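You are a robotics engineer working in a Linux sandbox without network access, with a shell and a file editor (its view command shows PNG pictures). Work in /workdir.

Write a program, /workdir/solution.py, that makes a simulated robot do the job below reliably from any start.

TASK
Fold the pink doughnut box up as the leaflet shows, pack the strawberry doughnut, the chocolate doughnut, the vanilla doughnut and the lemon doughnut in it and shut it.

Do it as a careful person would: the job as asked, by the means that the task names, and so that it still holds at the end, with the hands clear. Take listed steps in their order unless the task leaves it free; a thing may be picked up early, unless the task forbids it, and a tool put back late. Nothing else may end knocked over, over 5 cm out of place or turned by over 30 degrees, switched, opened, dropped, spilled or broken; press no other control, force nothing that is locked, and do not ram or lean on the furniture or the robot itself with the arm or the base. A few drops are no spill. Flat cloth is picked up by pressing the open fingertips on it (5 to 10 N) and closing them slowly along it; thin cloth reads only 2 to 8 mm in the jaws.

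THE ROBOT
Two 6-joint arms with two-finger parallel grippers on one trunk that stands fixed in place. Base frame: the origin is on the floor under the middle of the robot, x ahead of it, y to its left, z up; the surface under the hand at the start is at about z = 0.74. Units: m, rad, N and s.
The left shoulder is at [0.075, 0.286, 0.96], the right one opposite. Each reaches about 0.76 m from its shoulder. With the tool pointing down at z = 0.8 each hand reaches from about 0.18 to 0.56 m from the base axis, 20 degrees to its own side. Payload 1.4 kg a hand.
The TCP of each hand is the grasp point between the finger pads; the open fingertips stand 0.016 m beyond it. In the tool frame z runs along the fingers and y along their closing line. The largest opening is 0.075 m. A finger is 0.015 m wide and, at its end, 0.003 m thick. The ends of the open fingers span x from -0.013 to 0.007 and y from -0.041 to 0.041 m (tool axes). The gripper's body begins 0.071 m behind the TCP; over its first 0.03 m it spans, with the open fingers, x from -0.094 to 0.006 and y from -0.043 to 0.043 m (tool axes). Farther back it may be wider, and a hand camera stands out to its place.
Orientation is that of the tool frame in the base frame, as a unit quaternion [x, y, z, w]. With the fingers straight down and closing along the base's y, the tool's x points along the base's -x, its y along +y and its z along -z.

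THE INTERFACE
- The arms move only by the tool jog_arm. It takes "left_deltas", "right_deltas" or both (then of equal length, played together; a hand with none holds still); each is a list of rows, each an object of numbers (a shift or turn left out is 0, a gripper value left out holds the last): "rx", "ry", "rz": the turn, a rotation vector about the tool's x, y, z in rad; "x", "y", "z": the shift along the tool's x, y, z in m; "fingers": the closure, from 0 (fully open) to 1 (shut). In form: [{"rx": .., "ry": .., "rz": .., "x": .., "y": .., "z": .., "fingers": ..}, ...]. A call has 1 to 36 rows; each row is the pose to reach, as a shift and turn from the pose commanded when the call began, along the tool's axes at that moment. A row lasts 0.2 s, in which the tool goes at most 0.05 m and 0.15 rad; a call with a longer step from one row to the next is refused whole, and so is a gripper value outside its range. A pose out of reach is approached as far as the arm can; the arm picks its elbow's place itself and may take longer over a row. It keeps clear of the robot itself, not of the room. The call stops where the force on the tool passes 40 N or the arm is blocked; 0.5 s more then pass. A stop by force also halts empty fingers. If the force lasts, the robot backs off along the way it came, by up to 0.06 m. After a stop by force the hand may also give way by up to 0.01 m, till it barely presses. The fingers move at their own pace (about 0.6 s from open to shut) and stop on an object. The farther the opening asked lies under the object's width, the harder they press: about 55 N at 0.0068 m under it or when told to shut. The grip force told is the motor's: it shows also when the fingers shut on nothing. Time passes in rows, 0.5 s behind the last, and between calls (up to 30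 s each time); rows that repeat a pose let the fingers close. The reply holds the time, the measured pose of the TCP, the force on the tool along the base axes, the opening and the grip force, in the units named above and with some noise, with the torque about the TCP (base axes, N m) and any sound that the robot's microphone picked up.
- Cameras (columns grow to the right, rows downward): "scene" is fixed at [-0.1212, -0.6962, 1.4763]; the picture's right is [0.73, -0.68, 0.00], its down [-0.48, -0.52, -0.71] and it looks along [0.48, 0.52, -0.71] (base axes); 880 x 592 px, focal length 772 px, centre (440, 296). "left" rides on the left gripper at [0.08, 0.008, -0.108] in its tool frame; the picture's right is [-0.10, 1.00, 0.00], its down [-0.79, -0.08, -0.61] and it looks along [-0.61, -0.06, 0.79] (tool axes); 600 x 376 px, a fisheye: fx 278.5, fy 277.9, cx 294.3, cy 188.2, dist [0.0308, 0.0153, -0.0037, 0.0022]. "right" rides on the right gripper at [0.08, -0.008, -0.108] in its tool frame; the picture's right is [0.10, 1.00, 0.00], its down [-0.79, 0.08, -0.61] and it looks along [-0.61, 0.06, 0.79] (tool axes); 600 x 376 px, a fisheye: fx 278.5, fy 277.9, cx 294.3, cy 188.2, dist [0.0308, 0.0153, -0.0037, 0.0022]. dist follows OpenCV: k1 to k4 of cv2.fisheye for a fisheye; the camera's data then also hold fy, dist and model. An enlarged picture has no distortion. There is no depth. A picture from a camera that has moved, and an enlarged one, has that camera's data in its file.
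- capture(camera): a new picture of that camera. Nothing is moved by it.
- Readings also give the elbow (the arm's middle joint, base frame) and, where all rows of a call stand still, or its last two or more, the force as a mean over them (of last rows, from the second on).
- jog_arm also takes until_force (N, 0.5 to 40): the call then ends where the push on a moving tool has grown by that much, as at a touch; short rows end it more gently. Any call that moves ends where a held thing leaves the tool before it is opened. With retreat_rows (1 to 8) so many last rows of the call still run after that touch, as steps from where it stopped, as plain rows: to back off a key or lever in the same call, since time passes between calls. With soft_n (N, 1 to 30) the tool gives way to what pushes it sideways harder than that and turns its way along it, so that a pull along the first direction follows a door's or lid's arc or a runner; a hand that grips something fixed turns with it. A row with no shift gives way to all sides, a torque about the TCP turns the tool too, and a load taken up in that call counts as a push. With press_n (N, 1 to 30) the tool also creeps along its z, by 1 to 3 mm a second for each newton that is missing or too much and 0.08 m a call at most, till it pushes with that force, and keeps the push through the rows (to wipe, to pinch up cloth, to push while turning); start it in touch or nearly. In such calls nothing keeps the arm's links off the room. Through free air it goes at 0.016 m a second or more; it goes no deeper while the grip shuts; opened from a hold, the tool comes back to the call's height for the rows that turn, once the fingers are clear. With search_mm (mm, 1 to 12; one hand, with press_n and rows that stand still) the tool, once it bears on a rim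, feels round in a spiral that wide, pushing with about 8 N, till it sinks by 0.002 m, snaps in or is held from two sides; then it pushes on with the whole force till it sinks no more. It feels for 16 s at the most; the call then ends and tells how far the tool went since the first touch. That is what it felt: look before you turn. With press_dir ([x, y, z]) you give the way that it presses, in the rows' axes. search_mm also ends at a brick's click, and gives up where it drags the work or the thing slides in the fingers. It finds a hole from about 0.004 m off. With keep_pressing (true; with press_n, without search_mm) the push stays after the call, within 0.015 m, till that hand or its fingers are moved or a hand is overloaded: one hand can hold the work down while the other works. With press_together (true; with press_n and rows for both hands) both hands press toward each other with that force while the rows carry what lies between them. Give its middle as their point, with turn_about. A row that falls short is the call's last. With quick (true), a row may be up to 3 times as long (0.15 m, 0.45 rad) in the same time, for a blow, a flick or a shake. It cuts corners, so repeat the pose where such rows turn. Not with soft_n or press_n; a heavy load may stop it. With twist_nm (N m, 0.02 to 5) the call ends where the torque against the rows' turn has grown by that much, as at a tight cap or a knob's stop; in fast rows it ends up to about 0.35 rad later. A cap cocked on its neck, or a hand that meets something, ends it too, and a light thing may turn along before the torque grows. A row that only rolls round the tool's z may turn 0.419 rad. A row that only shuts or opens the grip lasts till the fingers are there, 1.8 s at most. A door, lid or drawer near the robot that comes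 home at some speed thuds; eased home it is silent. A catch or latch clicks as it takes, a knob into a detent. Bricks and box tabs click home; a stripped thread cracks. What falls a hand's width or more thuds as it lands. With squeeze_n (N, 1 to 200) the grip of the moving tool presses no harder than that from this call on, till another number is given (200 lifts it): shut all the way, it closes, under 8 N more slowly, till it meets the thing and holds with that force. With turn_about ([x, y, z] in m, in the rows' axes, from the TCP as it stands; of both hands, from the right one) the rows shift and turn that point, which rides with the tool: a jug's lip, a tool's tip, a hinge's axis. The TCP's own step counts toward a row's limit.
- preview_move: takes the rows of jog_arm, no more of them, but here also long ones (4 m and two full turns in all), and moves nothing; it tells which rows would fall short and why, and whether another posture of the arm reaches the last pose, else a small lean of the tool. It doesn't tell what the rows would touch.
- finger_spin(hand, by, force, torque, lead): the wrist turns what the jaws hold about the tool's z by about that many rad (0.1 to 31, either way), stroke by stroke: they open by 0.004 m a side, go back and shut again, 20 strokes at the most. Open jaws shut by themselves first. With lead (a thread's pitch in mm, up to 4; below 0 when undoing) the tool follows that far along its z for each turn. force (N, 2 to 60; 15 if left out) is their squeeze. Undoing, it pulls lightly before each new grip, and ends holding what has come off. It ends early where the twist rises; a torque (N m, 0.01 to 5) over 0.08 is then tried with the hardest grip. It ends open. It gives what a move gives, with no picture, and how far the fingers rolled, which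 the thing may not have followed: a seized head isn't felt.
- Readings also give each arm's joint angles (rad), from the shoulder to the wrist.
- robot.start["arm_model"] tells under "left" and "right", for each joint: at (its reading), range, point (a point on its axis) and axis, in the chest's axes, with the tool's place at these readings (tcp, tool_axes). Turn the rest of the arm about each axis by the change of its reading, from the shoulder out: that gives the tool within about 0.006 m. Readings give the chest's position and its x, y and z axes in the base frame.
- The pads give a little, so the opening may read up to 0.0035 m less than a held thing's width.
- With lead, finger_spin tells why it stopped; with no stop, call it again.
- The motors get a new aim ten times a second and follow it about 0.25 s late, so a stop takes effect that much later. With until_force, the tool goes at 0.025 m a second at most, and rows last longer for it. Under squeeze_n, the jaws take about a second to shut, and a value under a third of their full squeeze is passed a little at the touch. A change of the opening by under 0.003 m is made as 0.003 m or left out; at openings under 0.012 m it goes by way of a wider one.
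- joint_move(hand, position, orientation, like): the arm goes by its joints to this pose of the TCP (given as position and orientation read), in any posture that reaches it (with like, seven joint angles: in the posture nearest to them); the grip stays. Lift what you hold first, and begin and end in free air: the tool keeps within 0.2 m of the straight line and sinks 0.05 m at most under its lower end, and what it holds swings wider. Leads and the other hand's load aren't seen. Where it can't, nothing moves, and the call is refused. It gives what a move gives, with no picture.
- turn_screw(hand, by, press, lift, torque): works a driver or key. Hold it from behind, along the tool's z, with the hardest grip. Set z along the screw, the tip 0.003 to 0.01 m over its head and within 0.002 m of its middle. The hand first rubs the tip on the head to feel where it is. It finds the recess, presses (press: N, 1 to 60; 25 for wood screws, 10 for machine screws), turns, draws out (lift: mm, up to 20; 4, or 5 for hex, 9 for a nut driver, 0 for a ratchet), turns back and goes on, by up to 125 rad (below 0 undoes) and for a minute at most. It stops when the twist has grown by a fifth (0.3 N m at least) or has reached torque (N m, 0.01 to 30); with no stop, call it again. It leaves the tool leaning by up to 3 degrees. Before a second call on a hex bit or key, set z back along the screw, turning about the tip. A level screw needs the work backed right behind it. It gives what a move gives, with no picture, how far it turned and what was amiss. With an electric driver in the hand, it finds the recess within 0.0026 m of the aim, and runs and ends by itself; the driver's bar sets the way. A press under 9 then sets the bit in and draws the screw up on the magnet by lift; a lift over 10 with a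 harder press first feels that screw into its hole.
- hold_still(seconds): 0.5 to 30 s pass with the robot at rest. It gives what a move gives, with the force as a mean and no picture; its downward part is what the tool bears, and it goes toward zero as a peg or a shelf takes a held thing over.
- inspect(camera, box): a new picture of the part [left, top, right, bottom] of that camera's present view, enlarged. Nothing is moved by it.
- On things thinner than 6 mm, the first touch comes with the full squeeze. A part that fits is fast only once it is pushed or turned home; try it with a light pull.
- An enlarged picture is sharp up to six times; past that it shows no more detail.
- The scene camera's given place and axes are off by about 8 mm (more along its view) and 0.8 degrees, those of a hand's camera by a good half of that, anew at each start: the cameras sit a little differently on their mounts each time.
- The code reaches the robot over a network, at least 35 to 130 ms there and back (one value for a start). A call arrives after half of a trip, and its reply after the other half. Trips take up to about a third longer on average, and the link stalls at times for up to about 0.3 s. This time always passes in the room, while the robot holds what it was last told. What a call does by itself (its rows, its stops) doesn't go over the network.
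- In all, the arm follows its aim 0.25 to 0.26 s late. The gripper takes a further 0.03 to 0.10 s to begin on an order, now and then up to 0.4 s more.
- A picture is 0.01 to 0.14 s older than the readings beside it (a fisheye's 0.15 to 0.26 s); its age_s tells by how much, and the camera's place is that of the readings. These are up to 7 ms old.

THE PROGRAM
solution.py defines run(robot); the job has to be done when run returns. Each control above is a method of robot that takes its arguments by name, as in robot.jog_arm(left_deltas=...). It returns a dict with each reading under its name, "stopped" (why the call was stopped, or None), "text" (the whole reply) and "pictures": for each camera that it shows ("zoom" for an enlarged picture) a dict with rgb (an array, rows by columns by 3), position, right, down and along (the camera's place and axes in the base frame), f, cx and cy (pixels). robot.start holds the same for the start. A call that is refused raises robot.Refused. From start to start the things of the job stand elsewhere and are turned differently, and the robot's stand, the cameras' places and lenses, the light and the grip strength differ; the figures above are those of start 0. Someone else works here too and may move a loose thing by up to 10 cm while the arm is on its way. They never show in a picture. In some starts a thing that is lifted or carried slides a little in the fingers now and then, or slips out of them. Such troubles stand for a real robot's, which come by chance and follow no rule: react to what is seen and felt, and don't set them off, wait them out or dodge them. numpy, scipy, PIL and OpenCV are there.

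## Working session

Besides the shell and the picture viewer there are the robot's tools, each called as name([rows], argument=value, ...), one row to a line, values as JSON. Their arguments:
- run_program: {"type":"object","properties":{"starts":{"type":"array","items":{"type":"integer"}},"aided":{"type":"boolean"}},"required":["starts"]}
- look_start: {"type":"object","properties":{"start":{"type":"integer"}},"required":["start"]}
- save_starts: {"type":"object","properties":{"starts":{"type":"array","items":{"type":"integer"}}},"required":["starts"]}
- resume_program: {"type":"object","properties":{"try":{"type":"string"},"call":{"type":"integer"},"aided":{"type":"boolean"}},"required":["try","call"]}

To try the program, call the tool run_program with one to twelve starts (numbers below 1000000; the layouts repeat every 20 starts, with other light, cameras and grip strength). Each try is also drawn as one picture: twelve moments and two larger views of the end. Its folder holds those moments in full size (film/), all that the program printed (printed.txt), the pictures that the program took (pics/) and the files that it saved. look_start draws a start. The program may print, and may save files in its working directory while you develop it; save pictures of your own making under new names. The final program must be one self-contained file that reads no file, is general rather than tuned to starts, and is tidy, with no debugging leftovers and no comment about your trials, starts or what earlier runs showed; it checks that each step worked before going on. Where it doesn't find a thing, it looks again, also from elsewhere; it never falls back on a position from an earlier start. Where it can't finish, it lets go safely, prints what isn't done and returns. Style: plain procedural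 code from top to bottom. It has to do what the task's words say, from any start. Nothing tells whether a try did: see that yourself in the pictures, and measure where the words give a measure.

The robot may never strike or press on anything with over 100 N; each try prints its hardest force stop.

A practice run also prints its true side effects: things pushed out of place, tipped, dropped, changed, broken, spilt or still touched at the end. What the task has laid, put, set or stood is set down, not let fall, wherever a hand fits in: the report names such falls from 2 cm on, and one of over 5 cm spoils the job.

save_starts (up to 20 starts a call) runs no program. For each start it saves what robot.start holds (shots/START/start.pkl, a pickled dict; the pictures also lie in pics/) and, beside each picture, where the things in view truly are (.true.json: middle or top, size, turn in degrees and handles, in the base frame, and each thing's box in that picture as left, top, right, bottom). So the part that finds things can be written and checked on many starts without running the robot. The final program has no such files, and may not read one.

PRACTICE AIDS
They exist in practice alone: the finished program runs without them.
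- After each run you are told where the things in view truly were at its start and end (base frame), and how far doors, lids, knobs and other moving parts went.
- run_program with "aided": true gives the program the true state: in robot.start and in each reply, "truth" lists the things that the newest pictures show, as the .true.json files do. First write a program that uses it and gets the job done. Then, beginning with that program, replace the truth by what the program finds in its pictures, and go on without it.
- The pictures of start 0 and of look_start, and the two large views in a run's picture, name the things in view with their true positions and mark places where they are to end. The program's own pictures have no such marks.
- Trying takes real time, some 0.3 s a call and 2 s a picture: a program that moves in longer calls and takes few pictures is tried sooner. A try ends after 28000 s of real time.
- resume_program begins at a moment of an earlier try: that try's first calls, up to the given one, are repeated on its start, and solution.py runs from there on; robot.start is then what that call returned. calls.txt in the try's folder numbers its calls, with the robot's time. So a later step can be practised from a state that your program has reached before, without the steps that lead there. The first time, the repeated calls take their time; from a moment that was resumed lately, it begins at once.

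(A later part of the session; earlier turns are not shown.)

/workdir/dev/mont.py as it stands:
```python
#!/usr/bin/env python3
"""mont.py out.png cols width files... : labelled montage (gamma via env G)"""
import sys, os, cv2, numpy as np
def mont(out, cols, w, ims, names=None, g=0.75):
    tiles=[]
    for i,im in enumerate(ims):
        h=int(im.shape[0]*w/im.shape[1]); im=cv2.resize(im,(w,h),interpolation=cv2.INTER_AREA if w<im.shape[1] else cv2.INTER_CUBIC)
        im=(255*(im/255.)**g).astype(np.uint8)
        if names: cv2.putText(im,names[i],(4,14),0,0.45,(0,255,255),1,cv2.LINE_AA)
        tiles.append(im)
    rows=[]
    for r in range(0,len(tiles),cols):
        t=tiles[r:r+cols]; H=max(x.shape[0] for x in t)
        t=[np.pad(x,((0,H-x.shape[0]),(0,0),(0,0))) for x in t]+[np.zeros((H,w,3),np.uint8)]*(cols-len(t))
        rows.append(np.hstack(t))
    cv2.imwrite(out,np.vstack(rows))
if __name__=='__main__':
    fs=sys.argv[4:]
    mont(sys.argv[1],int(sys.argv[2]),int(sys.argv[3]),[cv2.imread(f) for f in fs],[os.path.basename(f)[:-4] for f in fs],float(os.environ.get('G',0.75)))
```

View /workdir/pics/a.png

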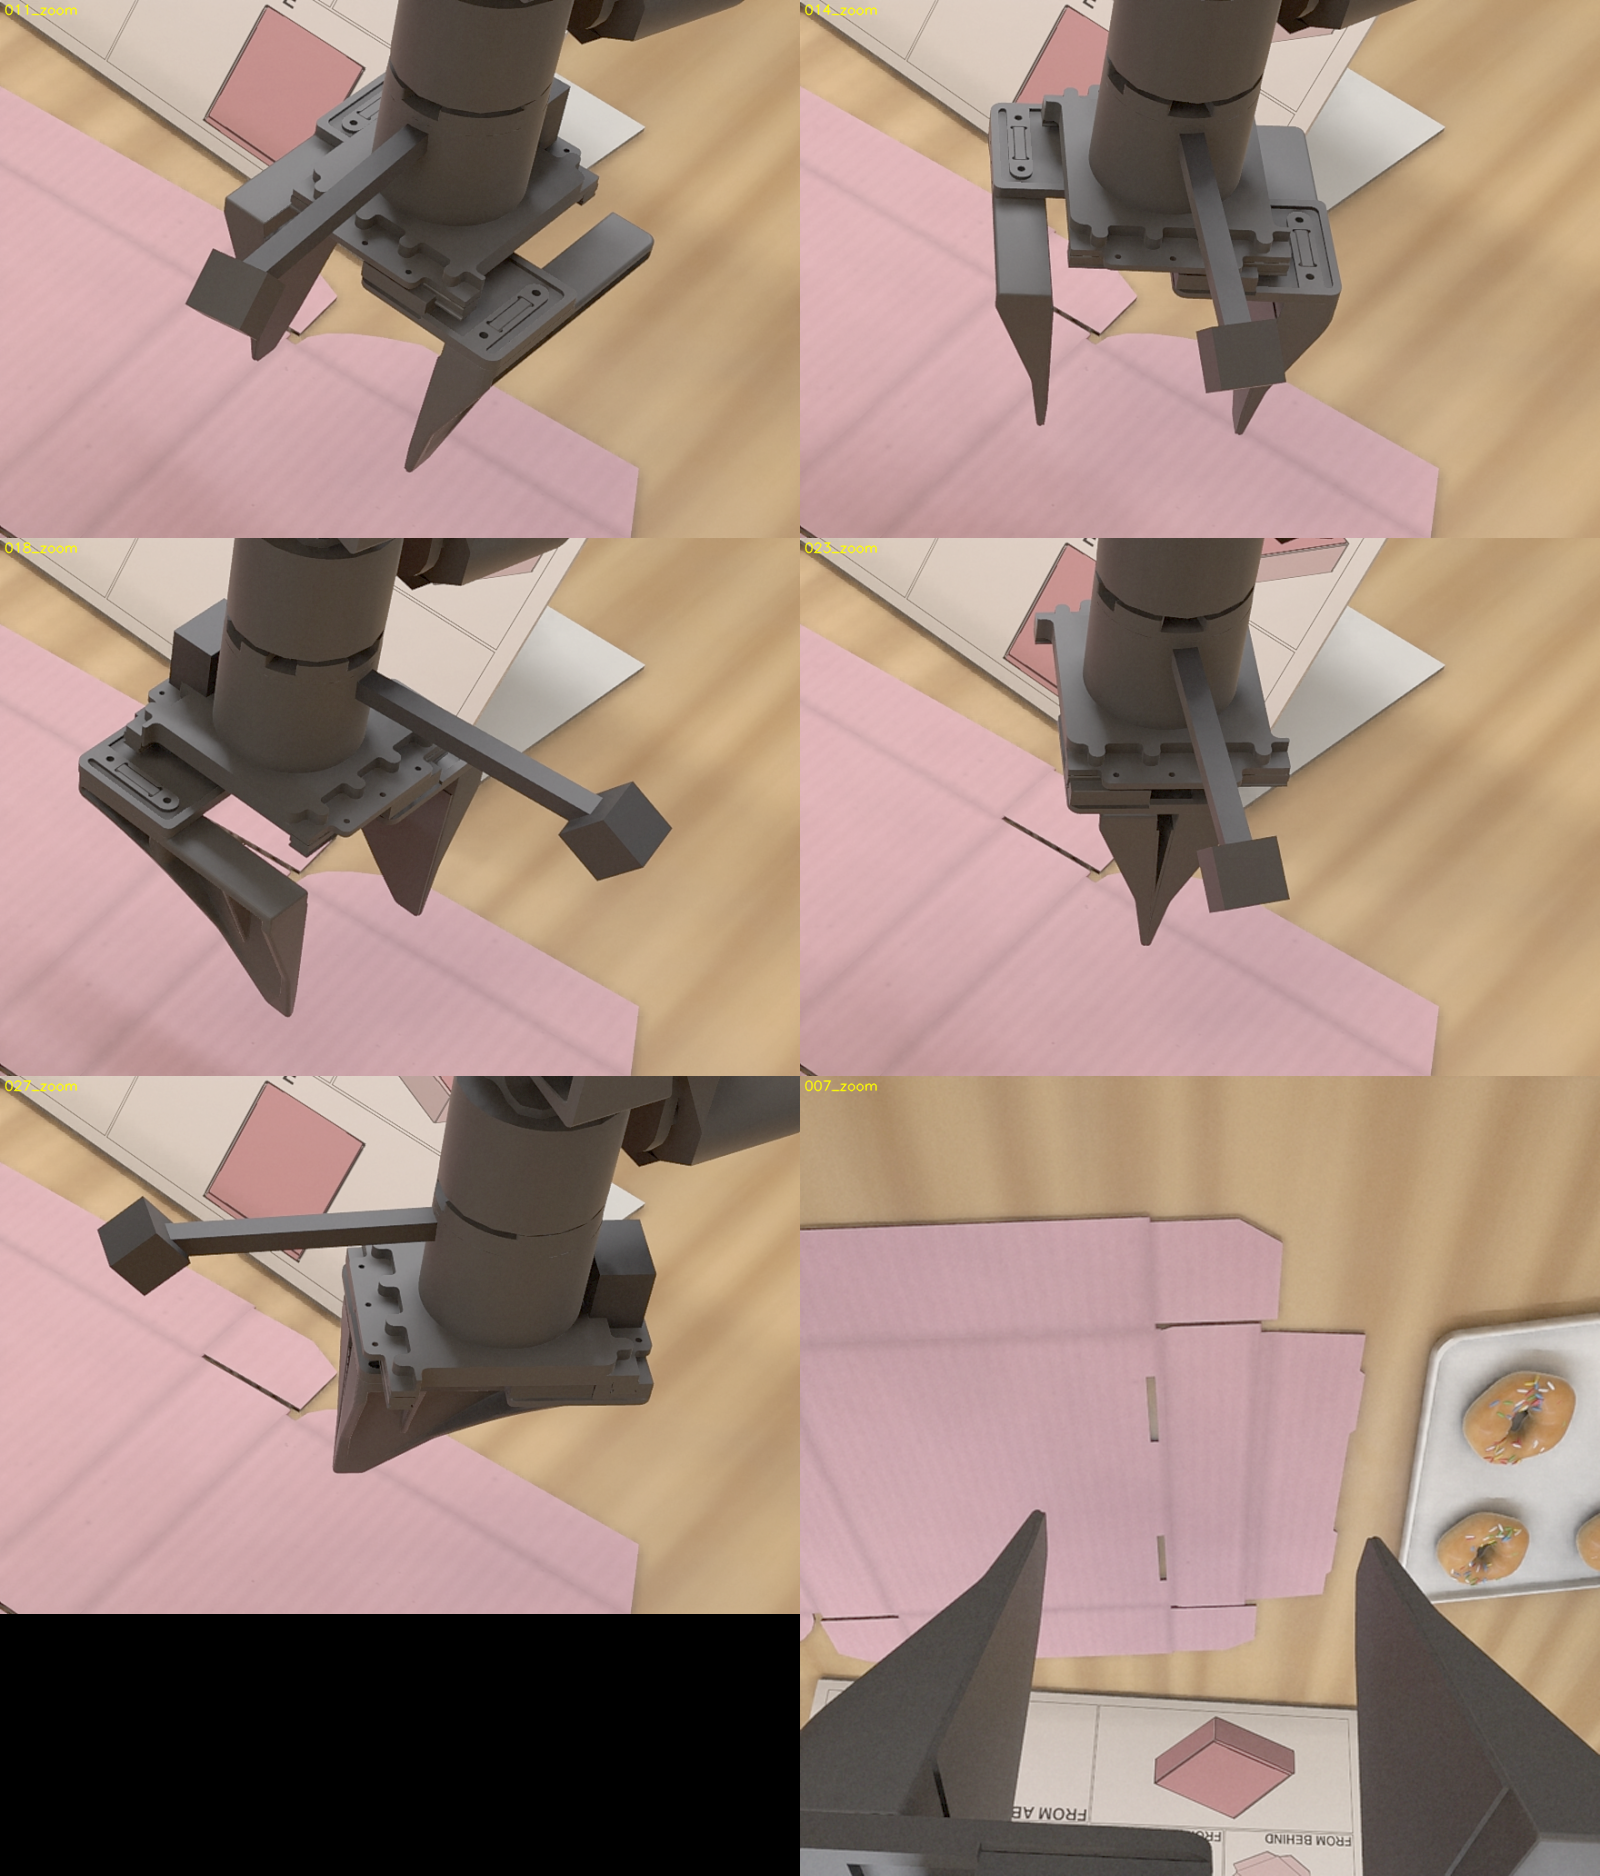

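```bash
cd /workdir
cat > dev/rect.py <<'E'
import cv2, numpy as np, json
def load(f):
    c=json.load(open(f[:-4]+'.json')); c={k:(np.array(v) if isinstance(v,list) else v) for k,v in c.items()}; c['bgr']=cv2.imread(f); return c
def proj(c,P):
    d=P-c['position']; z=d@c['along']
    return np.stack([c['cx']+c['f']*(d@c['right'])/z, c['cy']+c['f']*(d@c['down'])/z],-1)
def rect(c,ctr,yaw,xr,yr,s,z=0.7427):
    X,Y=np.meshgrid(np.arange(xr[0],xr[1],s),np.arange(yr[0],yr[1],s),indexing='ij')
    co,si=np.cos(yaw),np.sin(yaw)
    P=np.stack([ctr[0]+co*X-si*Y,ctr[1]+si*X+co*Y,0*X+z],-1)
    uv=proj(c,P).astype(np.float32)-0.5
    return cv2.remap(c['bgr'],uv[...,0],uv[...,1],cv2.INTER_CUBIC)
if __name__=='__main__':
    for n,f,yr in (('a','012',(-0.16,0.22)),('b','013',(-0.39,-0.09))):
        c=load(f'runs/002_start0/pics/{f}_zoom.png')
        s=0.00025
        im=rect(c,(0.413,-0.238),np.radians(4),(-0.16,0.16),yr,s)
        im=(255*(im/255.)**0.8).astype(np.uint8)
        cv2.imwrite(f'pics/rect_{n}.png',im); print(im.shape)
E
python3 dev/rect.py; ls runs/002_start0/pics/*.png | tail -5
```

```text
(1280, 1520, 3)
(1280, 1201, 3)
runs/002_start0/pics/011_zoom.png
runs/002_start0/pics/012_zoom.png
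runs/002_start0/pics/013_zoom.png
runs/002_start0/pics/014_zoom.png
runs/002_start0/pics/015_zoom.png
```

View /workdir/pics/rect_a.png

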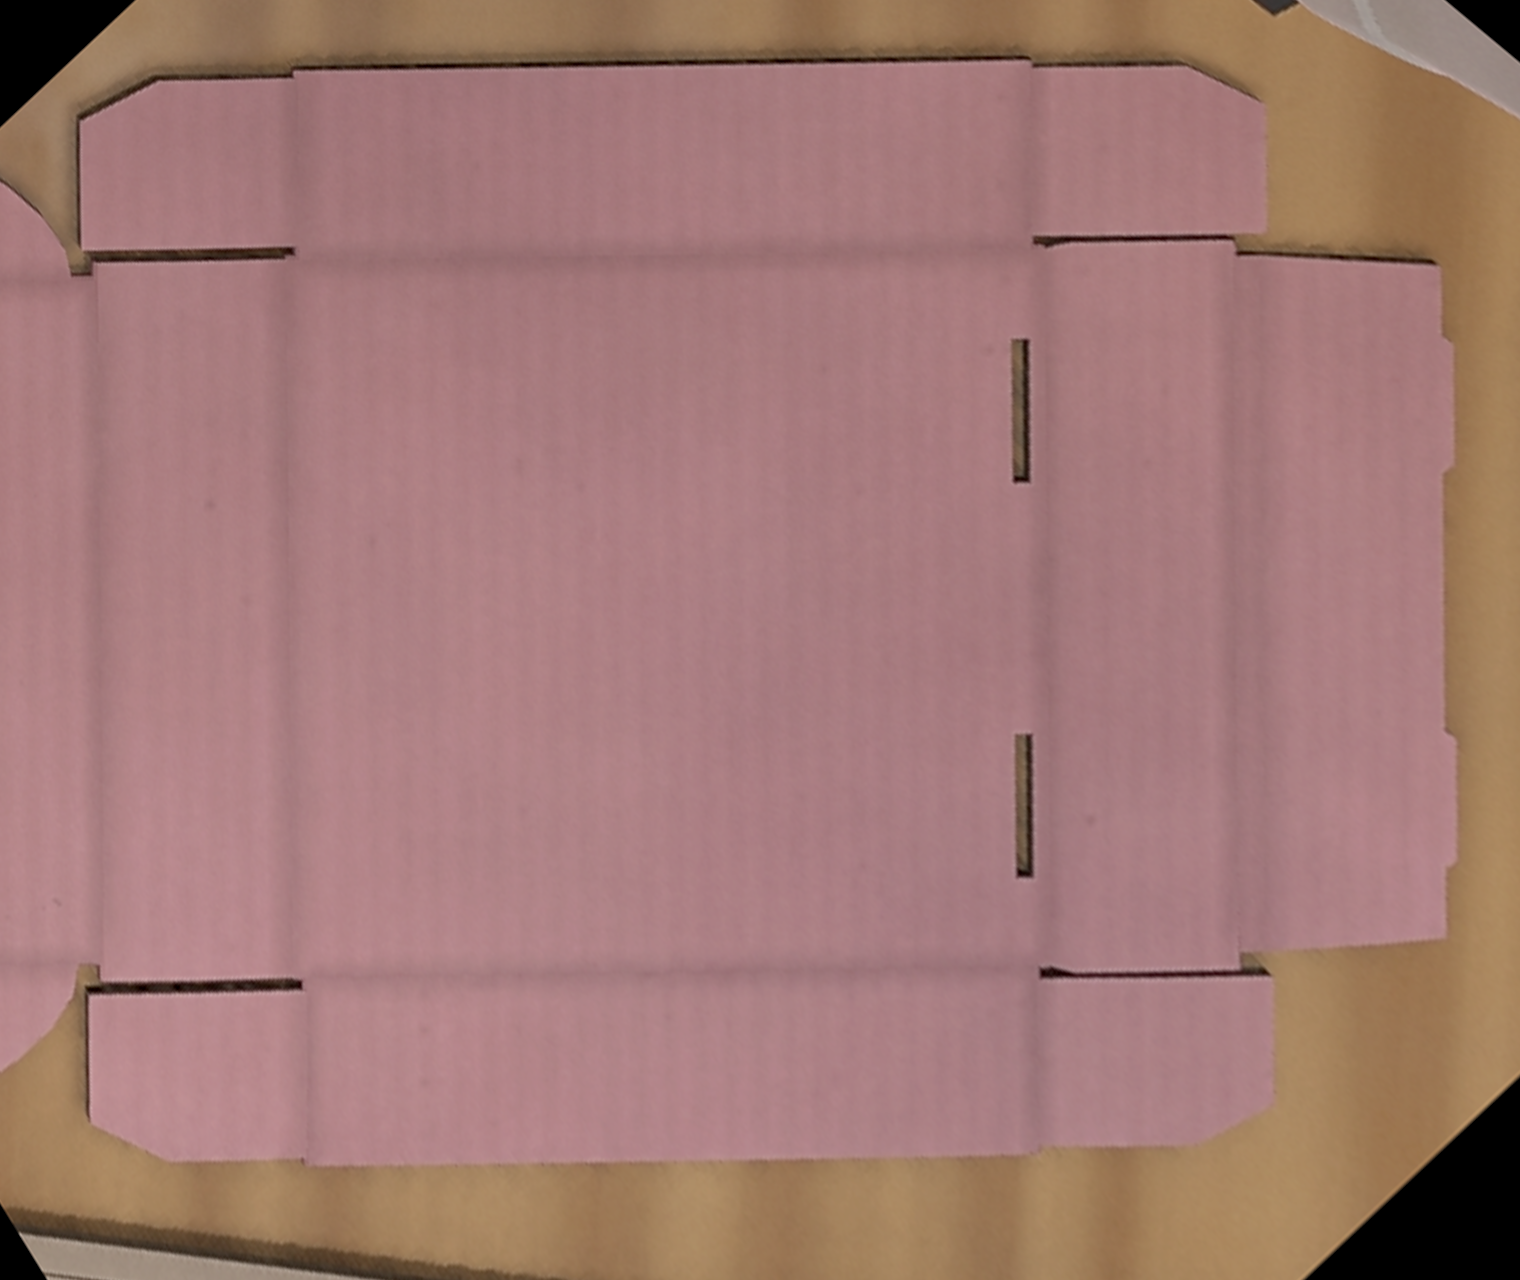

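View /workdir/pics/rect_b.png

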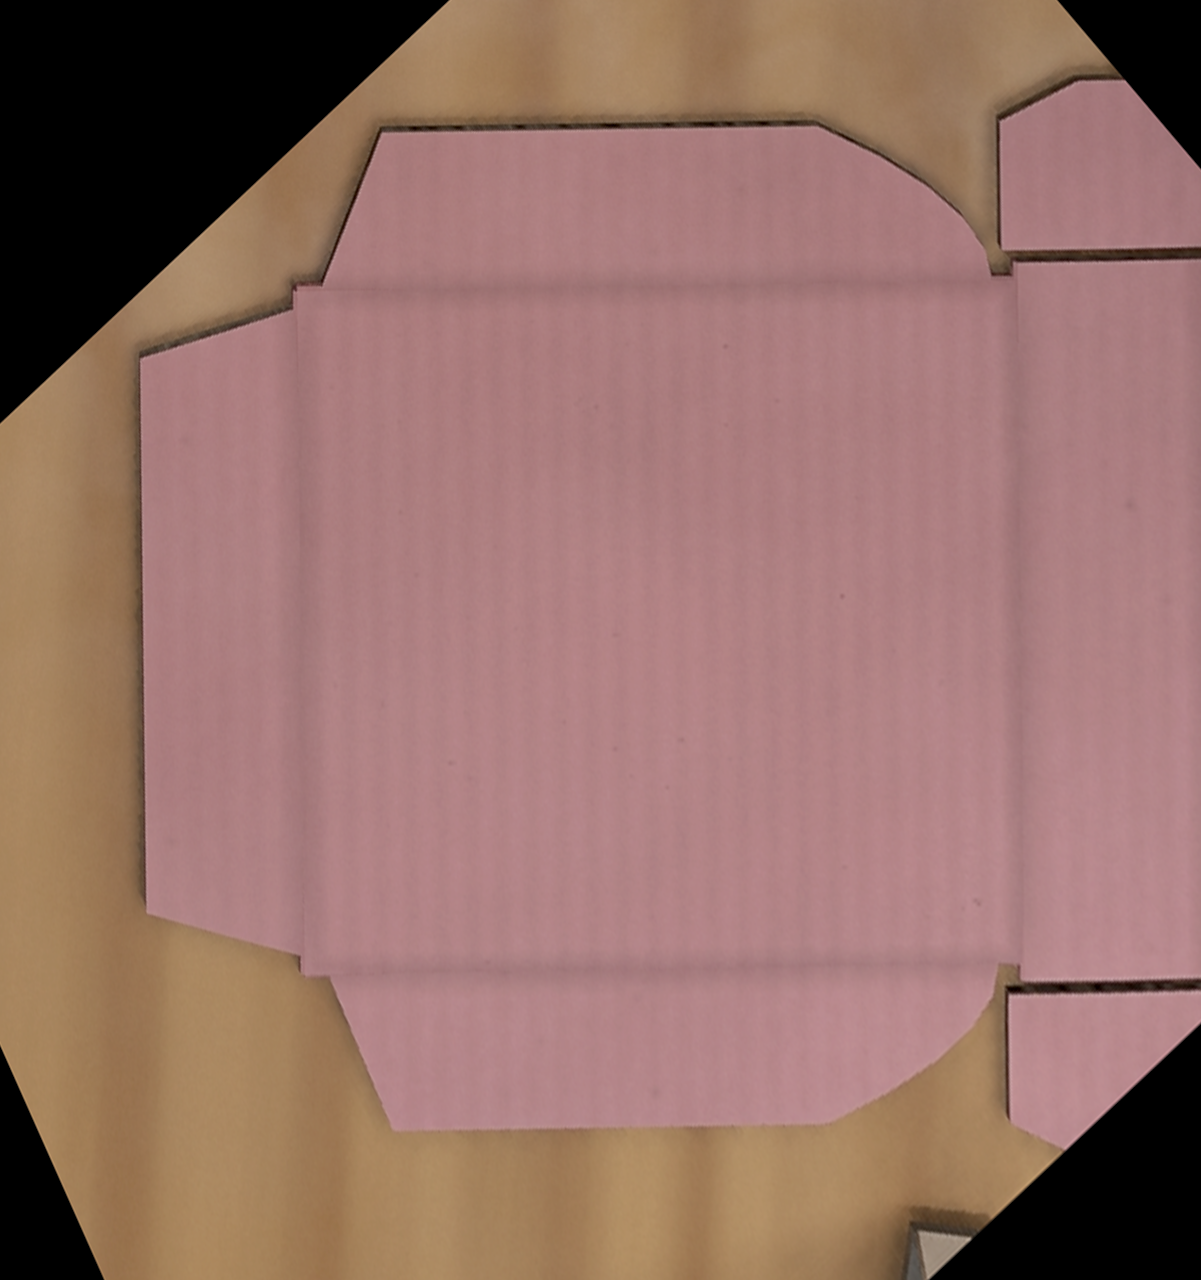

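```bash
cd /workdir; cat > dev/geom0.py <<'E'
import json,glob,numpy as np, collections, cv2
acc=collections.defaultdict(list)
for i in range(20):
    d={}
    for f in glob.glob(f'/workdir/shots/{i}/pics/*.true.json'):
        for t in json.load(open(f))['things']: d[t['name']]=t
    c=np.array(d['pink doughnut box']['centre'])
    a=np.array(d['pink doughnut box inner wall']['handles'][0])-np.array(d['pink doughnut box back wall']['centre'])
    yaw=np.arctan2(a[1],a[0])-np.pi/2
    R=np.array([[np.cos(yaw),-np.sin(yaw),0],[np.sin(yaw),np.cos(yaw),0],[0,0,1]])
    for n,t in d.items():
        if 'box' in n:
            for k in ('centre','pivot','top'):
                if k in t: acc[n,k].append((np.array(t[k])-c)@R)
            if 'handles' in t: acc[n,'h'].append((np.array(t['handles'][0])-c)@R)
for k,v in acc.items(): print(k[0][17:],k[1],np.round(np.mean(v,0)*1000,1),np.round(np.std(v,0)*1000,1)[:2])
# picked corners (col,row) of the top face, near side / far side
A={'side_f':((1031,60),(1040,1153)),'side_b':((294,72),(304,1165)),'earf0':((1032,68),(1040,1145)),'earf1':((1187,66),(1197,1143)),'earf2':((1265,103),(1274,1104)),'earf3':((1267,233),(1272,977)),'earf4':((1034,236),(1041,979)),
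'fw1':((1234,241),(1240,969)),'top0':((1236,256),(1240,953)),'in1':((1440,266),(1447,938)),'tab0':((1442,336),(1446,868)),'tab1':((1453,343),(1457,861)),'tab2':((1454,466),(1456,738)),'tab3':((1444,472),(1446,731)),
'slot0':((1012,339),(1017,879)),'slot1':((1030,483),(1032,734)),'earb0':((294,78),(303,1158)),'earb1':((158,81),(167,1161)),'earb2':((80,121),(90,1122)),'earb3':((82,250),(89,995)),'earb4':((294,247),(302,990)),'bw1':((93,264),(100,981)),'lid0':((93,276),(99,965)),'wing0':((71,276),(79,965))}
B={'wing1':((985,250),(994,995)),'wing2':((961,215),(971,1027)),'wing3':((926,184),(936,1061)),'wing4':((880,155),(890,1092)),'wing5':((819,126),(829,1124)),'wing6':((382,132),(394,1131)),'wing7':((323,286),(330,976)),'lid1':((294,286),(302,975)),'flap0':((294,310),(301,955)),'flap1':((140,358),(147,913))}
P={k:np.array(v,float) for k,v in A.items()}; P.update({k:np.array(v,float)-[920,0] for k,v in B.items()})
m=np.array([v.mean(0) for v in P.values()]); p=np.polyfit(m[:,0],m[:,1],1); print(p)
for k,v in P.items(): print(k, 'halfw %.1f'%(np.linalg.norm(v[0]-v[1])/8), 'Y %.1f'%(v.mean(0)[0]/4-160))
E
python3 dev/geom0.py
```

```text
 centre [0. 0. 0.] [0. 0.]
 inside top [-0.2 -1.8  2. ] [0.5 0.4]
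 right front ear centre [-115.7  122.5    0. ] [0.5 0.4]
 right front ear pivot [-116.4   93.1    0. ] [0.4 0.4]
 right front ear h [-111.3  145.2    0. ] [0.4 0.4]
 right side centre [-1.157e+02 -1.000e-01  0.000e+00] [0.4 0.4]
 right side pivot [-91.6  -0.1   0. ] [0.4 0.4]
 front wall centre [-1.000e-01  1.207e+02  0.000e+00] [0.4 0.4]
 front wall pivot [-0.1 96.5  0. ] [0.5 0.4]
 wall top centre [ -0.2 148.1   0. ] [0.5 0.4]
 wall top pivot [ -0.2 144.6   0. ] [0.5 0.4]
 inner wall centre [-1.000e-01  1.749e+02  0.000e+00] [0.5 0.4]
 inner wall pivot [-1.000e-01  1.513e+02  0.000e+00] [0.5 0.4]
 inner wall h [-1.000e-01  1.907e+02  0.000e+00] [0.4 0.5]
 left front ear centre [115.5 122.4   0. ] [0.3 0.5]
 left front ear pivot [116.1  93.    0. ] [0.4 0.5]
 left front ear h [105.7 145.    0. ] [0.3 0.4]
 right back ear centre [-115.5 -120.2    0. ] [0.5 0.4]
 right back ear pivot [-116.5  -93.3    0. ] [0.4 0.3]
 right back ear h [-111.3 -140.7    0. ] [0.5 0.3]
 left side centre [ 1.155e+02 -1.000e-01  0.000e+00] [0.4 0.4]
 left side pivot [91.4 -0.1  0. ] [0.4 0.4]
 back wall centre [-1.000e-01 -1.208e+02  0.000e+00] [0.4 0.4]
 back wall pivot [  0.  -96.5   0. ] [0.3 0.4]
 right lid wing centre [-105.7 -239.3    0. ] [0.1 0.2]
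 right lid wing pivot [ -86.8 -236.1    0. ] [0.  0.1]
 right lid wing h [-119. -250.    0.] [0.2 0.4]
 left back ear centre [ 115.1 -120.3    0. ] [0.3 0.2]
 left back ear pivot [116.2 -93.4   0. ] [0.2 0.4]
 left back ear h [ 105.8 -140.8    0. ] [0.4 0.3]
let centre [329.7  59.5 132. ] [15.6 22.4]
 lid centre [ 2.000e-01 -2.359e+02  0.000e+00] [0. 0.]
 lid pivot [   0.6 -144.5    0. ] [0. 0.]
[-1.46897372e-02  6.22881225e+02]
side_f halfw 136.6 Y 98.9
side_b halfw 136.6 Y -85.2
earf0 halfw 134.6 Y 99.0
earf1 halfw 134.6 Y 138.0
earf2 halfw 125.1 Y 157.4
earf3 halfw 93.0 Y 157.4
earf4 halfw 92.9 Y 99.4
fw1 halfw 91.0 Y 149.2
top0 halfw 87.1 Y 149.5
in1 halfw 84.0 Y 200.9
tab0 halfw 66.5 Y 201.0
tab1 halfw 64.8 Y 203.8
tab2 halfw 34.0 Y 203.8
tab3 halfw 32.4 Y 201.2
slot0 halfw 67.5 Y 93.6
slot1 halfw 31.4 Y 97.8
earb0 halfw 135.0 Y -85.4
earb1 halfw 135.0 Y -119.4
earb2 halfw 125.1 Y -138.8
earb3 halfw 93.1 Y -138.6
earb4 halfw 92.9 Y -85.5
bw1 halfw 89.6 Y -135.9
lid0 halfw 86.1 Y -136.0
wing0 halfw 86.1 Y -141.2
wing1 halfw 93.1 Y -142.6
wing2 halfw 101.5 Y -148.5
wing3 halfw 109.6 Y -157.2
wing4 halfw 117.1 Y -168.8
wing5 halfw 124.8 Y -184.0
wing6 halfw 124.9 Y -293.0
wing7 halfw 86.3 Y -308.4
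lid1 halfw 86.1 Y -315.5
flap0 halfw 80.6 Y -315.6
flap1 halfw 69.4 Y -354.1
```

```bash
cd /workdir; cat > dev/kin0.py <<'E'
import pickle, numpy as np
from scipy.spatial.transform import Rotation as Rot
np.set_printoptions(precision=4,suppress=True,linewidth=200)
for i in (0,1,5,8,13):
    s=pickle.load(open(f'/workdir/shots/{i}/start.pkl','rb'))
    print(i,s['chest position'],s['left_position'],s['right_position'],{k:round(s['pictures']['right'][k],1) for k in ('f','cx','cy')})
    for h in ('left','right'):
        m=s['arm_model'][h]; idx=[0,1,3,4,5,6]
        at=np.array(m['at'])[idx]; P=np.array(m['point'])[idx]; A=np.array(m['axis'])[idx]; A/=np.linalg.norm(A,axis=1)[:,None]
        q=np.array([0,0,np.pi/2,np.pi/2,np.pi/2,0])
        R=np.eye(3); t=np.zeros(3); out=[]
        for k in range(6):
            out.append((R@P[k]+t,R@A[k]))
            Rk=Rot.from_rotvec(A[k]*(q[k]-at[k])).as_matrix()
            t=t+R@(P[k]-Rk@P[k]); R=R@Rk
        if i<2:
            for o in out: print('  ',*o)
        print('  tcp',R@m['tcp']+t,(R@np.array(m['tool_axes']).T).T.ravel(), out[0][0])
    for h in ('left','right'):
        c=s['pictures'][h]; R=Rot.from_quat(s[h+'_orientation']).as_matrix()
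        print('  cam',(c['position']-s[h+'_position'])@R,c['right']@R,c['along']@R)
E
python3 dev/kin0.py
```

```text
0 [-0.0001, 0.0, 0.9602] [0.2626, 0.0666, 1.0118] [0.2986, -0.147, 1.0122] {'f': 278.5, 'cx': 294.3, 'cy': 188.2}
   [ 0.06    0.3    -0.0409] [ 0.  0. -1.]
   [ 0.08  0.3  -0.  ] [-0.0001  1.      0.    ]
   [0.08  0.3   0.264] [-0.0001  1.      0.    ]
   [0.325 0.3   0.324] [-0.0001  1.     -0.    ]
   [0.3645 0.3    0.25  ] [1.     0.0001 0.0001]
   [0.325  0.3    0.2147] [-0.     -0.0001  1.    ]
  tcp [0.281  0.3    0.0837] [-1.     -0.0001 -0.0001 -0.0002  1.      0.0001  0.      0.0001 -1.    ] [ 0.06    0.3    -0.0409]
   [ 0.06   -0.3    -0.0409] [0. 0. 1.]
   [ 0.08   -0.2999  0.    ] [-0.0001  1.      0.    ]
   [ 0.0799 -0.3     0.264 ] [-0.0001  1.      0.    ]
   [ 0.3249 -0.3     0.3241] [-0.0001  1.      0.    ]
   [ 0.3645 -0.3     0.25  ] [-1.     -0.0001 -0.0001]
   [ 0.325  -0.3     0.2148] [ 0. -0. -1.]
  tcp [ 0.281  -0.3     0.0837] [-1.     -0.0001 -0.0001 -0.0001  1.     -0.      0.     -0.     -1.    ] [ 0.06   -0.3    -0.0409]
  cam [ 0.0797  0.008  -0.1072] [-0.0969  0.9953 -0.0013] [-0.6098 -0.0582  0.7903]
  cam [ 0.0796 -0.0067 -0.1083] [ 0.0981  0.9952 -0.0016] [-0.6085  0.0612  0.7912]
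1 [-0.0, -0.0001, 0.9601] [0.3172, 0.0988, 0.9527] [0.2879, -0.1688, 0.9916] {'f': 278.5, 'cx': 294.3, 'cy': 188.2}
   [ 0.06    0.3    -0.0409] [ 0.  0. -1.]
   [0.0801 0.3    0.    ] [0.0001 1.     0.    ]
   [0.08  0.3   0.264] [0.0001 1.     0.    ]
   [0.325  0.2999 0.324 ] [0.0001 1.     0.    ]
   [0.3645 0.3    0.2499] [ 1. -0.  0.]
   [0.325  0.3    0.2147] [ 0.     -0.0001  1.    ]
  tcp [0.281  0.3    0.0836] [-1.     -0.      0.      0.      1.      0.     -0.      0.0001 -1.    ] [ 0.06    0.3    -0.0409]
   [ 0.06   -0.3    -0.0409] [0. 0. 1.]
   [ 0.0799 -0.3    -0.    ] [-0.  1.  0.]
   [ 0.08   -0.2999  0.264 ] [-0.  1.  0.]
   [ 0.325  -0.2999  0.324 ] [-0.  1.  0.]
   [ 0.3646 -0.3     0.25  ] [-1. -0. -0.]
   [ 0.325  -0.3     0.2147] [ 0.  0. -1.]
  tcp [ 0.281  -0.3     0.0837] [-1. -0. -0. -0.  1.  0.  0.  0. -1.] [ 0.06   -0.3    -0.0409]
  cam [ 0.0794  0.008  -0.1074] [-0.0964  0.9954 -0.0002] [-0.6102 -0.0589  0.7901]
  cam [ 0.0789 -0.0072 -0.1079] [ 0.0985  0.995  -0.002 ] [-0.611   0.0621  0.7892]
5 [-0.0001, -0.0001, 0.96] [0.3048, 0.1357, 0.973] [0.2652, -0.0761, 1.0021] {'f': 278.5, 'cx': 294.3, 'cy': 188.2}
  tcp [0.281  0.3    0.0837] [-1.     -0.0001 -0.     -0.0001  1.      0.0001  0.      0.     -1.    ] [ 0.06    0.3    -0.0409]
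  tcp [ 0.281  -0.2999  0.0837] [-1.      0.0001  0.      0.      1.      0.      0.      0.0001 -1.    ] [ 0.06   -0.3    -0.0409]
  cam [ 0.0802  0.0076 -0.1079] [-0.0967  0.9952 -0.0004] [-0.6098 -0.0589  0.7904]
  cam [ 0.0807 -0.0084 -0.1081] [ 0.0961  0.9954 -0.0011] [-0.6097  0.0597  0.7904]
8 [-0.0002, 0.0001, 0.96] [0.2543, 0.095, 1.0103] [0.2962, -0.1538, 1.0066] {'f': 278.5, 'cx': 294.3, 'cy': 188.2}
  tcp [0.281  0.3    0.0837] [-1.     -0.0002  0.     -0.0001  1.      0.     -0.     -0.     -1.    ] [ 0.06    0.3    -0.0409]
  tcp [ 0.281  -0.3     0.0837] [-1.      0.0001 -0.0002  0.0001  1.      0.0001  0.0001  0.0001 -1.    ] [ 0.06   -0.3    -0.0409]
  cam [ 0.0799  0.0076 -0.1077] [-0.0983  0.9952  0.0007] [-0.6085 -0.0605  0.7913]
  cam [ 0.0805 -0.0091 -0.1081] [ 0.0965  0.9954 -0.0004] [-0.609   0.0594  0.7909]
13 [0.0001, -0.0001, 0.9602] [0.2872, 0.2705, 0.9503] [0.2699, -0.0138, 0.9522] {'f': 278.5, 'cx': 294.3, 'cy': 188.2}
  tcp [0.281  0.3    0.0837] [-1.      0.0001  0.      0.0001  1.      0.     -0.      0.     -1.    ] [ 0.06    0.3    -0.0409]
  tcp [ 0.2809 -0.3     0.0837] [-1.     -0.      0.0001  0.      1.      0.0001 -0.0002  0.     -1.    ] [ 0.06   -0.3    -0.0409]
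  cam [ 0.0797  0.0075 -0.1073] [-0.0978  0.9952  0.0009] [-0.6087 -0.0607  0.791 ]
  cam [ 0.079  -0.0088 -0.108 ] [0.0969 0.9954 0.0006] [-0.608   0.0588  0.7917]
```

```bash
cd /workdir; mkdir -p src; cat > src/a_kin.py <<'E'
import cv2
import numpy as np
from scipy.spatial.transform import Rotation

HANDS = ("left", "right")
TABLE = 0.74
UP = np.array([0.0, 0.0, 1.0])


# ---------------------------------------------------------------- frames

def unit(v):
    v = np.asarray(v, float)
    return v / np.linalg.norm(v)


def turn(axis, angle):
    return cv2.Rodrigues(unit(axis) * angle)[0]


def frame(R=np.eye(3), p=(0, 0, 0)):
    T = np.eye(4)
    T[:3, :3], T[:3, 3] = R, p
    return T


def inverse(T):
    return frame(T[:3, :3].T, -T[:3, :3].T @ T[:3, 3])


def apply(T, points):
    return np.asarray(points, float) @ T[:3, :3].T + T[:3, 3]


def twist(v):
    """The frame of a small motion: shift v[:3] and rotation vector v[3:]."""
    return frame(cv2.Rodrigues(np.array(v[3:], float))[0], v[:3])


def untwist(T):
    return np.r_[T[:3, 3], Rotation.from_matrix(T[:3, :3]).as_rotvec()]


def swing(point, axis, angle):
    """The motion that turns about a line."""
    R = turn(axis, angle)
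    return frame(R, np.asarray(point) - R @ point)


def on_table(x, y, yaw):
    return frame(turn(UP, yaw), (x, y, TABLE))


# ---------------------------------------------------------------- the arms' kinematics

ARM_BASE = {"left": np.array([0.06, 0.3, 0.96]), "right": np.array([0.06, -0.3, 0.96])}
SHOULDER, UPPER_ARM, WRIST = 0.02, 0.264, 0.074
FOREARM, FOREARM_BEND = np.hypot(0.245, 0.06), np.arctan2(0.06, 0.245)
WRIST_TO_TCP = np.array([0.044, 0.0, 0.1663])
JOINT_LOW = np.array([-2.5, -1.53, 0.04, -1.53, -1.53, -2.05])
JOINT_HIGH = np.array([2.5, 2.05, 3.05, 1.53, 1.53, 2.05])


def joints_read(reply, hand):
    """The six joint angles, counted alike for both arms."""
    q = reply[hand + "_joint angles"]
    s = 1.0 if hand == "left" else -1.0
    return np.array([-s * q[0], q[1], q[3], q[4], s * (q[5] - np.pi / 2), s * q[6]])


def arm_chain(hand, q):
    """The tool's frame, and a point on each joint's axis with that axis."""
    out = np.array([np.cos(q[0]), np.sin(q[0]), 0.0])
    side = np.array([-out[1], out[0], 0.0])
    lean = (q[1], q[1] + q[2] - FOREARM_BEND, q[1] + q[2] + q[3])
    points = [ARM_BASE[hand], ARM_BASE[hand] + SHOULDER * out]
    for length, angle in zip((UPPER_ARM, FOREARM, WRIST), lean):
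        points.append(points[-1] + length * (np.sin(angle) * out + np.cos(angle) * UP))
    link = np.sin(lean[2]) * out + np.cos(lean[2]) * UP
    across = np.cross(link, side)
    z = np.cos(q[4]) * link + np.sin(q[4]) * side
    y = np.cos(q[4]) * side - np.sin(q[4]) * link
    x = -np.cos(q[5]) * across - np.sin(q[5]) * y
    R = np.column_stack([x, np.cross(z, x), z])
    axes = np.array([UP, side, side, side, across, -z])
    return frame(R, points[-1] + R @ WRIST_TO_TCP), np.array(points + points[-1:]), axes


def forward(hand, q):
    return arm_chain(hand, q)[0]


def backward(hand, T):
    """The joint angles of a tool frame, and the room left to the nearest limit (below 0: out of reach)."""
    R = T[:3, :3]
    w = T[:3, 3] - R @ WRIST_TO_TCP - ARM_BASE[hand]
    q1 = np.arctan2(w[1], w[0])
    out = np.array([np.cos(q1), np.sin(q1), 0.0])
    side = np.array([-out[1], out[0], 0.0])
    q5 = np.arcsin(np.clip(R[:, 2] @ side, -1, 1))
    lean = np.arctan2(R[:, 2] @ out, R[2, 2]) % (2 * np.pi)
    link = np.sin(lean) * out + np.cos(lean) * UP
    y = np.cos(q5) * side - np.sin(q5) * link
    across = -np.cos(lean) * out + np.sin(lean) * UP
    q6 = np.arctan2(-R[:, 0] @ y, -R[:, 0] @ across)
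    r, h = (w - WRIST * link) @ out - SHOULDER, w[2] - WRIST * link[2]
    cosine = (r * r + h * h - UPPER_ARM ** 2 - FOREARM ** 2) / (2 * UPPER_ARM * FOREARM)
    bend = np.arccos(np.clip(cosine, -1, 1))
    q2 = np.arctan2(r, h) - np.arctan2(FOREARM * np.sin(bend), UPPER_ARM + FOREARM * np.cos(bend))
    q3 = bend + FOREARM_BEND
    q = np.array([q1, q2, q3, lean - q2 - q3, q5, q6])
    return q, min(np.min(q - JOINT_LOW), np.min(JOINT_HIGH - q), 3.0 * (0.96 - cosine))
E
cat > dev/t_kin.py <<'E'
import pickle,time
exec(open('/workdir/src/a_kin.py').read())
np.set_printoptions(precision=4,suppress=True,linewidth=200)
for i in (0,1,5):
    s=pickle.load(open(f'/workdir/shots/{i}/start.pkl','rb'))
    for h in HANDS:
        q=joints_read(s,h); T=frame(Rotation.from_quat(s[h+'_orientation']).as_matrix(),s[h+'_position'])
        print(untwist(inverse(T)@forward(h,q)), backward(h,T)[0]-q)
rng=np.random.default_rng(0)
q=np.array([.3,.5,1.4,.7,.6,-1.1]); T,P,A=arm_chain('left',q); print(backward('left',T))
for k in range(6):
    d=np.zeros(6); d[k]=1e-5; print(np.abs(forward('left',q+d)-swing(P[k],A[k],1e-5)@T).max()<1e-8,end=' ')
t=time.time(); [backward('left',T) for _ in range(1000)]; print(time.time()-t); t=time.time(); [forward('left',q) for _ in range(1000)]; print(time.time()-t)
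E
python3 dev/t_kin.py
```

```text
[-0.      0.0005  0.0003 -0.0029 -0.0008  0.    ] [ 0.0002  0.0001 -0.001  -0.0004 -0.0027 -0.0002]
[-0.     -0.0004  0.0001 -0.0012  0.0019  0.001 ] [ 0.0024 -0.0002 -0.0004 -0.0005 -0.002  -0.0014]
[ 0.0001  0.0002 -0.      0.0017  0.0007 -0.001 ] [-0.0012  0.0011 -0.0015  0.0008  0.0018  0.0003]
[-0.0002  0.0002  0.0002 -0.0011 -0.0006 -0.    ] [ 0.0001 -0.0003 -0.0003  0.0015 -0.0007 -0.0001]
[ 0.0001 -0.     -0.0002  0.0008  0.     -0.    ] [-0.0001  0.0006  0.0002 -0.0005  0.0007  0.0001]
[ 0.0003 -0.0001  0.      0.0005  0.0011  0.0011] [-0.0002  0.0003 -0.0006 -0.0008 -0.0004  0.0013]
(array([ 0.3,  0.5,  1.4,  0.7,  0.6, -1.1]), np.float64(0.8300000000000003))
True True True True True True 0.05025529861450195
0.08297610282897949
```

```bash
cd /workdir; cat > dev/exp_cal.py <<'E'
import pickle
def run(robot):
    st={h:frame(Rotation.from_quat(robot.start[h+'_orientation']).as_matrix(),robot.start[h+'_position']) for h in HANDS}
    log=[]
    def play(hand,Ts,f=None):
        for i in range(0,len(Ts),36):
            rows=[]
            for T in Ts[i:i+36]:
                v=untwist(inverse(st[hand])@T); row=dict(zip(('x','y','z','rx','ry','rz'),map(float,v)))
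                if f is not None: row['fingers']=f
                rows.append(row)
            r=robot.jog_arm(**{hand+'_deltas':rows}); st[hand]=Ts[i:i+36][-1]
            if r['stopped']: print('STOP',r['stopped'])
        return r
    def goq(hand,q,hold=3,f=None):
        q0=backward(hand,st[hand])[0]
        n=1
        while True:
            Ts=[forward(hand,q0+(q-q0)*k/n) for k in range(n+1)]
            d=np.array([untwist(inverse(a)@b) for a,b in zip(Ts,Ts[1:])])
            if np.linalg.norm(d[:,:3],axis=1).max()<0.03 and np.linalg.norm(d[:,3:],axis=1).max()<0.12: break
            n+=1
        return play(hand,Ts[1:]+[Ts[-1]]*hold,f)
    t=[t for t in robot.start['truth'] if t['name']=='pink doughnut box'][0]
    B=on_table(*t['centre'][:2],np.radians(t['yaw']+180))
    rng=np.random.default_rng(1)
    park={'left':np.array([-0.1,0.1,1.4,1.4,0,0]),'right':np.array([-0.5,0.1,1.4,1.4,0,0])}
    for hand in HANDS:
        other='left' if hand=='right' else 'right'
        goq(other,park[other])
        n=0
        while n<22:
            p=apply(B,[rng.uniform(-.1,.05),rng.uniform(-.2,.12),rng.uniform(.07,.16)])
            R=twist(np.r_[0,0,0,rng.uniform(-.65,.65,2),0])[:3,:3]@turn(UP,rng.uniform(-np.pi,np.pi))@np.diag([-1.,1,-1])
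            T=frame(R,p); q,room=backward(hand,T)
            cam=apply(T,[.08,0,-.108]); d=R@[-.61,0,.79]
            hit=apply(inverse(B),cam+d*(TABLE-cam[2])/d[2])
            if room<0.1 or d[2]>-0.6 or abs(hit[0])>.15 or not -.3<hit[1]<.2 or cam[2]<.86 or apply(inverse(B),apply(T,[-.044,0,-.2]))[0]>.1: continue
            n+=1
            r=goq(hand,q,f=0.0)
            r2=robot.hold_still(seconds=0.6)
            c=robot.capture(camera=hand)['pictures'][hand]
            log.append(dict(hand=hand,cmd=q,r={k:v for k,v in r.items() if k not in('text','pictures')},r2={k:v for k,v in r2.items() if k not in('text','pictures')},pic=c))
        for f in (0.0,0.5,1.0):
            r=goq(hand,q,hold=6,f=f)
            c=robot.inspect(camera=hand,box=[200,90,400,230])['pictures']['zoom']
            log.append(dict(hand=hand,tips=f,r2={k:v for k,v in r.items() if k not in('text','pictures')},pic=c))
        goq(hand,park[hand])
    pickle.dump((B,log),open('log.pkl','wb'))
E
cat src/a_kin.py dev/exp_cal.py > solution.py
```

```text
(no output)
```

run_program(starts=[2], aided=true)

```text
start 2: the program ran to its end; ended at 297 s after 150 calls; force stops 0; side effects: none; picture: runs/004_start2/film.png
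truly, at the start (base frame, m): pink doughnut box middle [0.439, -0.141, 0.741], turned 176.0 degrees; strawberry doughnut middle [0.399, 0.247, 0.755], turned 175.0 degrees; pink doughnut box inside top [0.439, -0.143, 0.743], turned 176.0 degrees; chocolate doughnut middle [0.392, 0.162, 0.755], turned -114.0 degrees; vanilla doughnut middle [0.484, 0.241, 0.754], turned -44.0 degrees; lemon doughnut middle [0.477, 0.156, 0.755], turned 25.0 degrees; pink doughnut box right side middle [0.324, -0.133, 0.741], turned to 0.0 degrees (shut 90.0, open 0.0); doughnut tray middle [0.438, 0.201, 0.745], turned -94.0 degrees; pink doughnut box right front ear middle [0.333, -0.01, 0.741], turned to -0.0 degrees (shut 90.0, open 0.0); pink doughnut box right back ear middle [0.315, -0.252, 0.741], turned to 0.0 degrees (shut 90.0, open 0.0); pink doughnut box inner wall middle [0.452, 0.034, 0.741], turned to 0.0 degrees (shut 90.0, open 0.0); pink doughnut box front wall middle [0.448, -0.021, 0.741], turned to -0.0 degrees (shut 90.0, open 0.0); pink doughnut box wall top middle [0.45, 0.007, 0.741], turned to 0.0 degrees (shut 90.0, open 0.0); pink doughnut box back wall middle [0.43, -0.261, 0.741], turned to 0.0 degrees (shut 90.0, open 0.0); pink doughnut box left side middle [0.555, -0.149, 0.741], turned to 0.0 degrees (shut 90.0, open 0.0); pink doughnut box right lid wing middle [0.316, -0.372, 0.741], turned to 0.0 degrees (shut 90.0, open 0.0)
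truly, at the end (base frame, m): pink doughnut box middle [0.439, -0.141, 0.741], turned 176.0 degrees; strawberry doughnut middle [0.399, 0.247, 0.755], turned 175.0 degrees; pink doughnut box inside top [0.439, -0.143, 0.743], turned 176.0 degrees; chocolate doughnut middle [0.392, 0.162, 0.755], turned -114.0 degrees; vanilla doughnut middle [0.484, 0.241, 0.754], turned -44.0 degrees; pink doughnut box right lid wing middle [0.316, -0.372, 0.741], turned to 0.0 degrees (shut 90.0, open 0.0); pink doughnut box lid flap middle [0.414, -0.487, 0.741], turned to -0.0 degrees (shut 90.0, open 0.0); pink doughnut box lid middle [0.422, -0.377, 0.741], turned to 0.0 degrees (shut 90.0, open 0.0); doughnut tray middle [0.438, 0.201, 0.745], turned -94.0 degrees; pink doughnut box right back ear middle [0.315, -0.252, 0.741], turned to 0.0 degrees (shut 90.0, open 0.0); pink doughnut box left lid wing middle [0.527, -0.388, 0.741], turned to 0.0 degrees (shut 90.0, open 0.0); pink doughnut box back wall middle [0.43, -0.261, 0.741], turned to 0.0 degrees (shut 90.0, open 0.0); pink doughnut box inner wall middle [0.452, 0.034, 0.741], turned to 0.0 degrees (shut 90.0, open 0.0); pink doughnut box wall top middle [0.45, 0.007, 0.741], turned to 0.0 degrees (shut 90.0, open 0.0); pink doughnut box left back ear middle [0.546, -0.269, 0.741], turned to 0.0 degrees (shut 90.0, open 0.0); pink doughnut box right front ear middle [0.333, -0.01, 0.741], turned to -0.0 degrees (shut 90.0, open 0.0)
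truly, parts that move: pink doughnut box right side turns from 90 (shut) to 0 (open) degrees: 0 at the start, 0 to 0 on the way, 0 at the end; pink doughnut box right front ear turns from 90 (shut) to 0 (open) degrees: -0 at the start, -0 to -0 on the way, -0 at the end; pink doughnut box right back ear turns from 90 (shut) to 0 (open) degrees: 0 at the start, 0 to 0 on the way, 0 at the end; pink doughnut box inner wall turns from 90 (shut) to 0 (open) degrees: 0 at the start, 0 to 0 on the way, 0 at the end; pink doughnut box front wall turns from 90 (shut) to 0 (open) degrees: -0 at the start, -0 to -0 on the way, -0 at the end; pink doughnut box wall top turns from 90 (shut) to 0 (open) degrees: 0 at the start, 0 to 0 on the way, 0 at the end; pink doughnut box back wall turns from 90 (shut) to 0 (open) degrees: 0 at the start, 0 to 0 on the way, 0 at the end; pink doughnut box left side turns from 90 (shut) to 0 (open) degrees: 0 at the start, 0 to 0 on the way, 0 at the end
```

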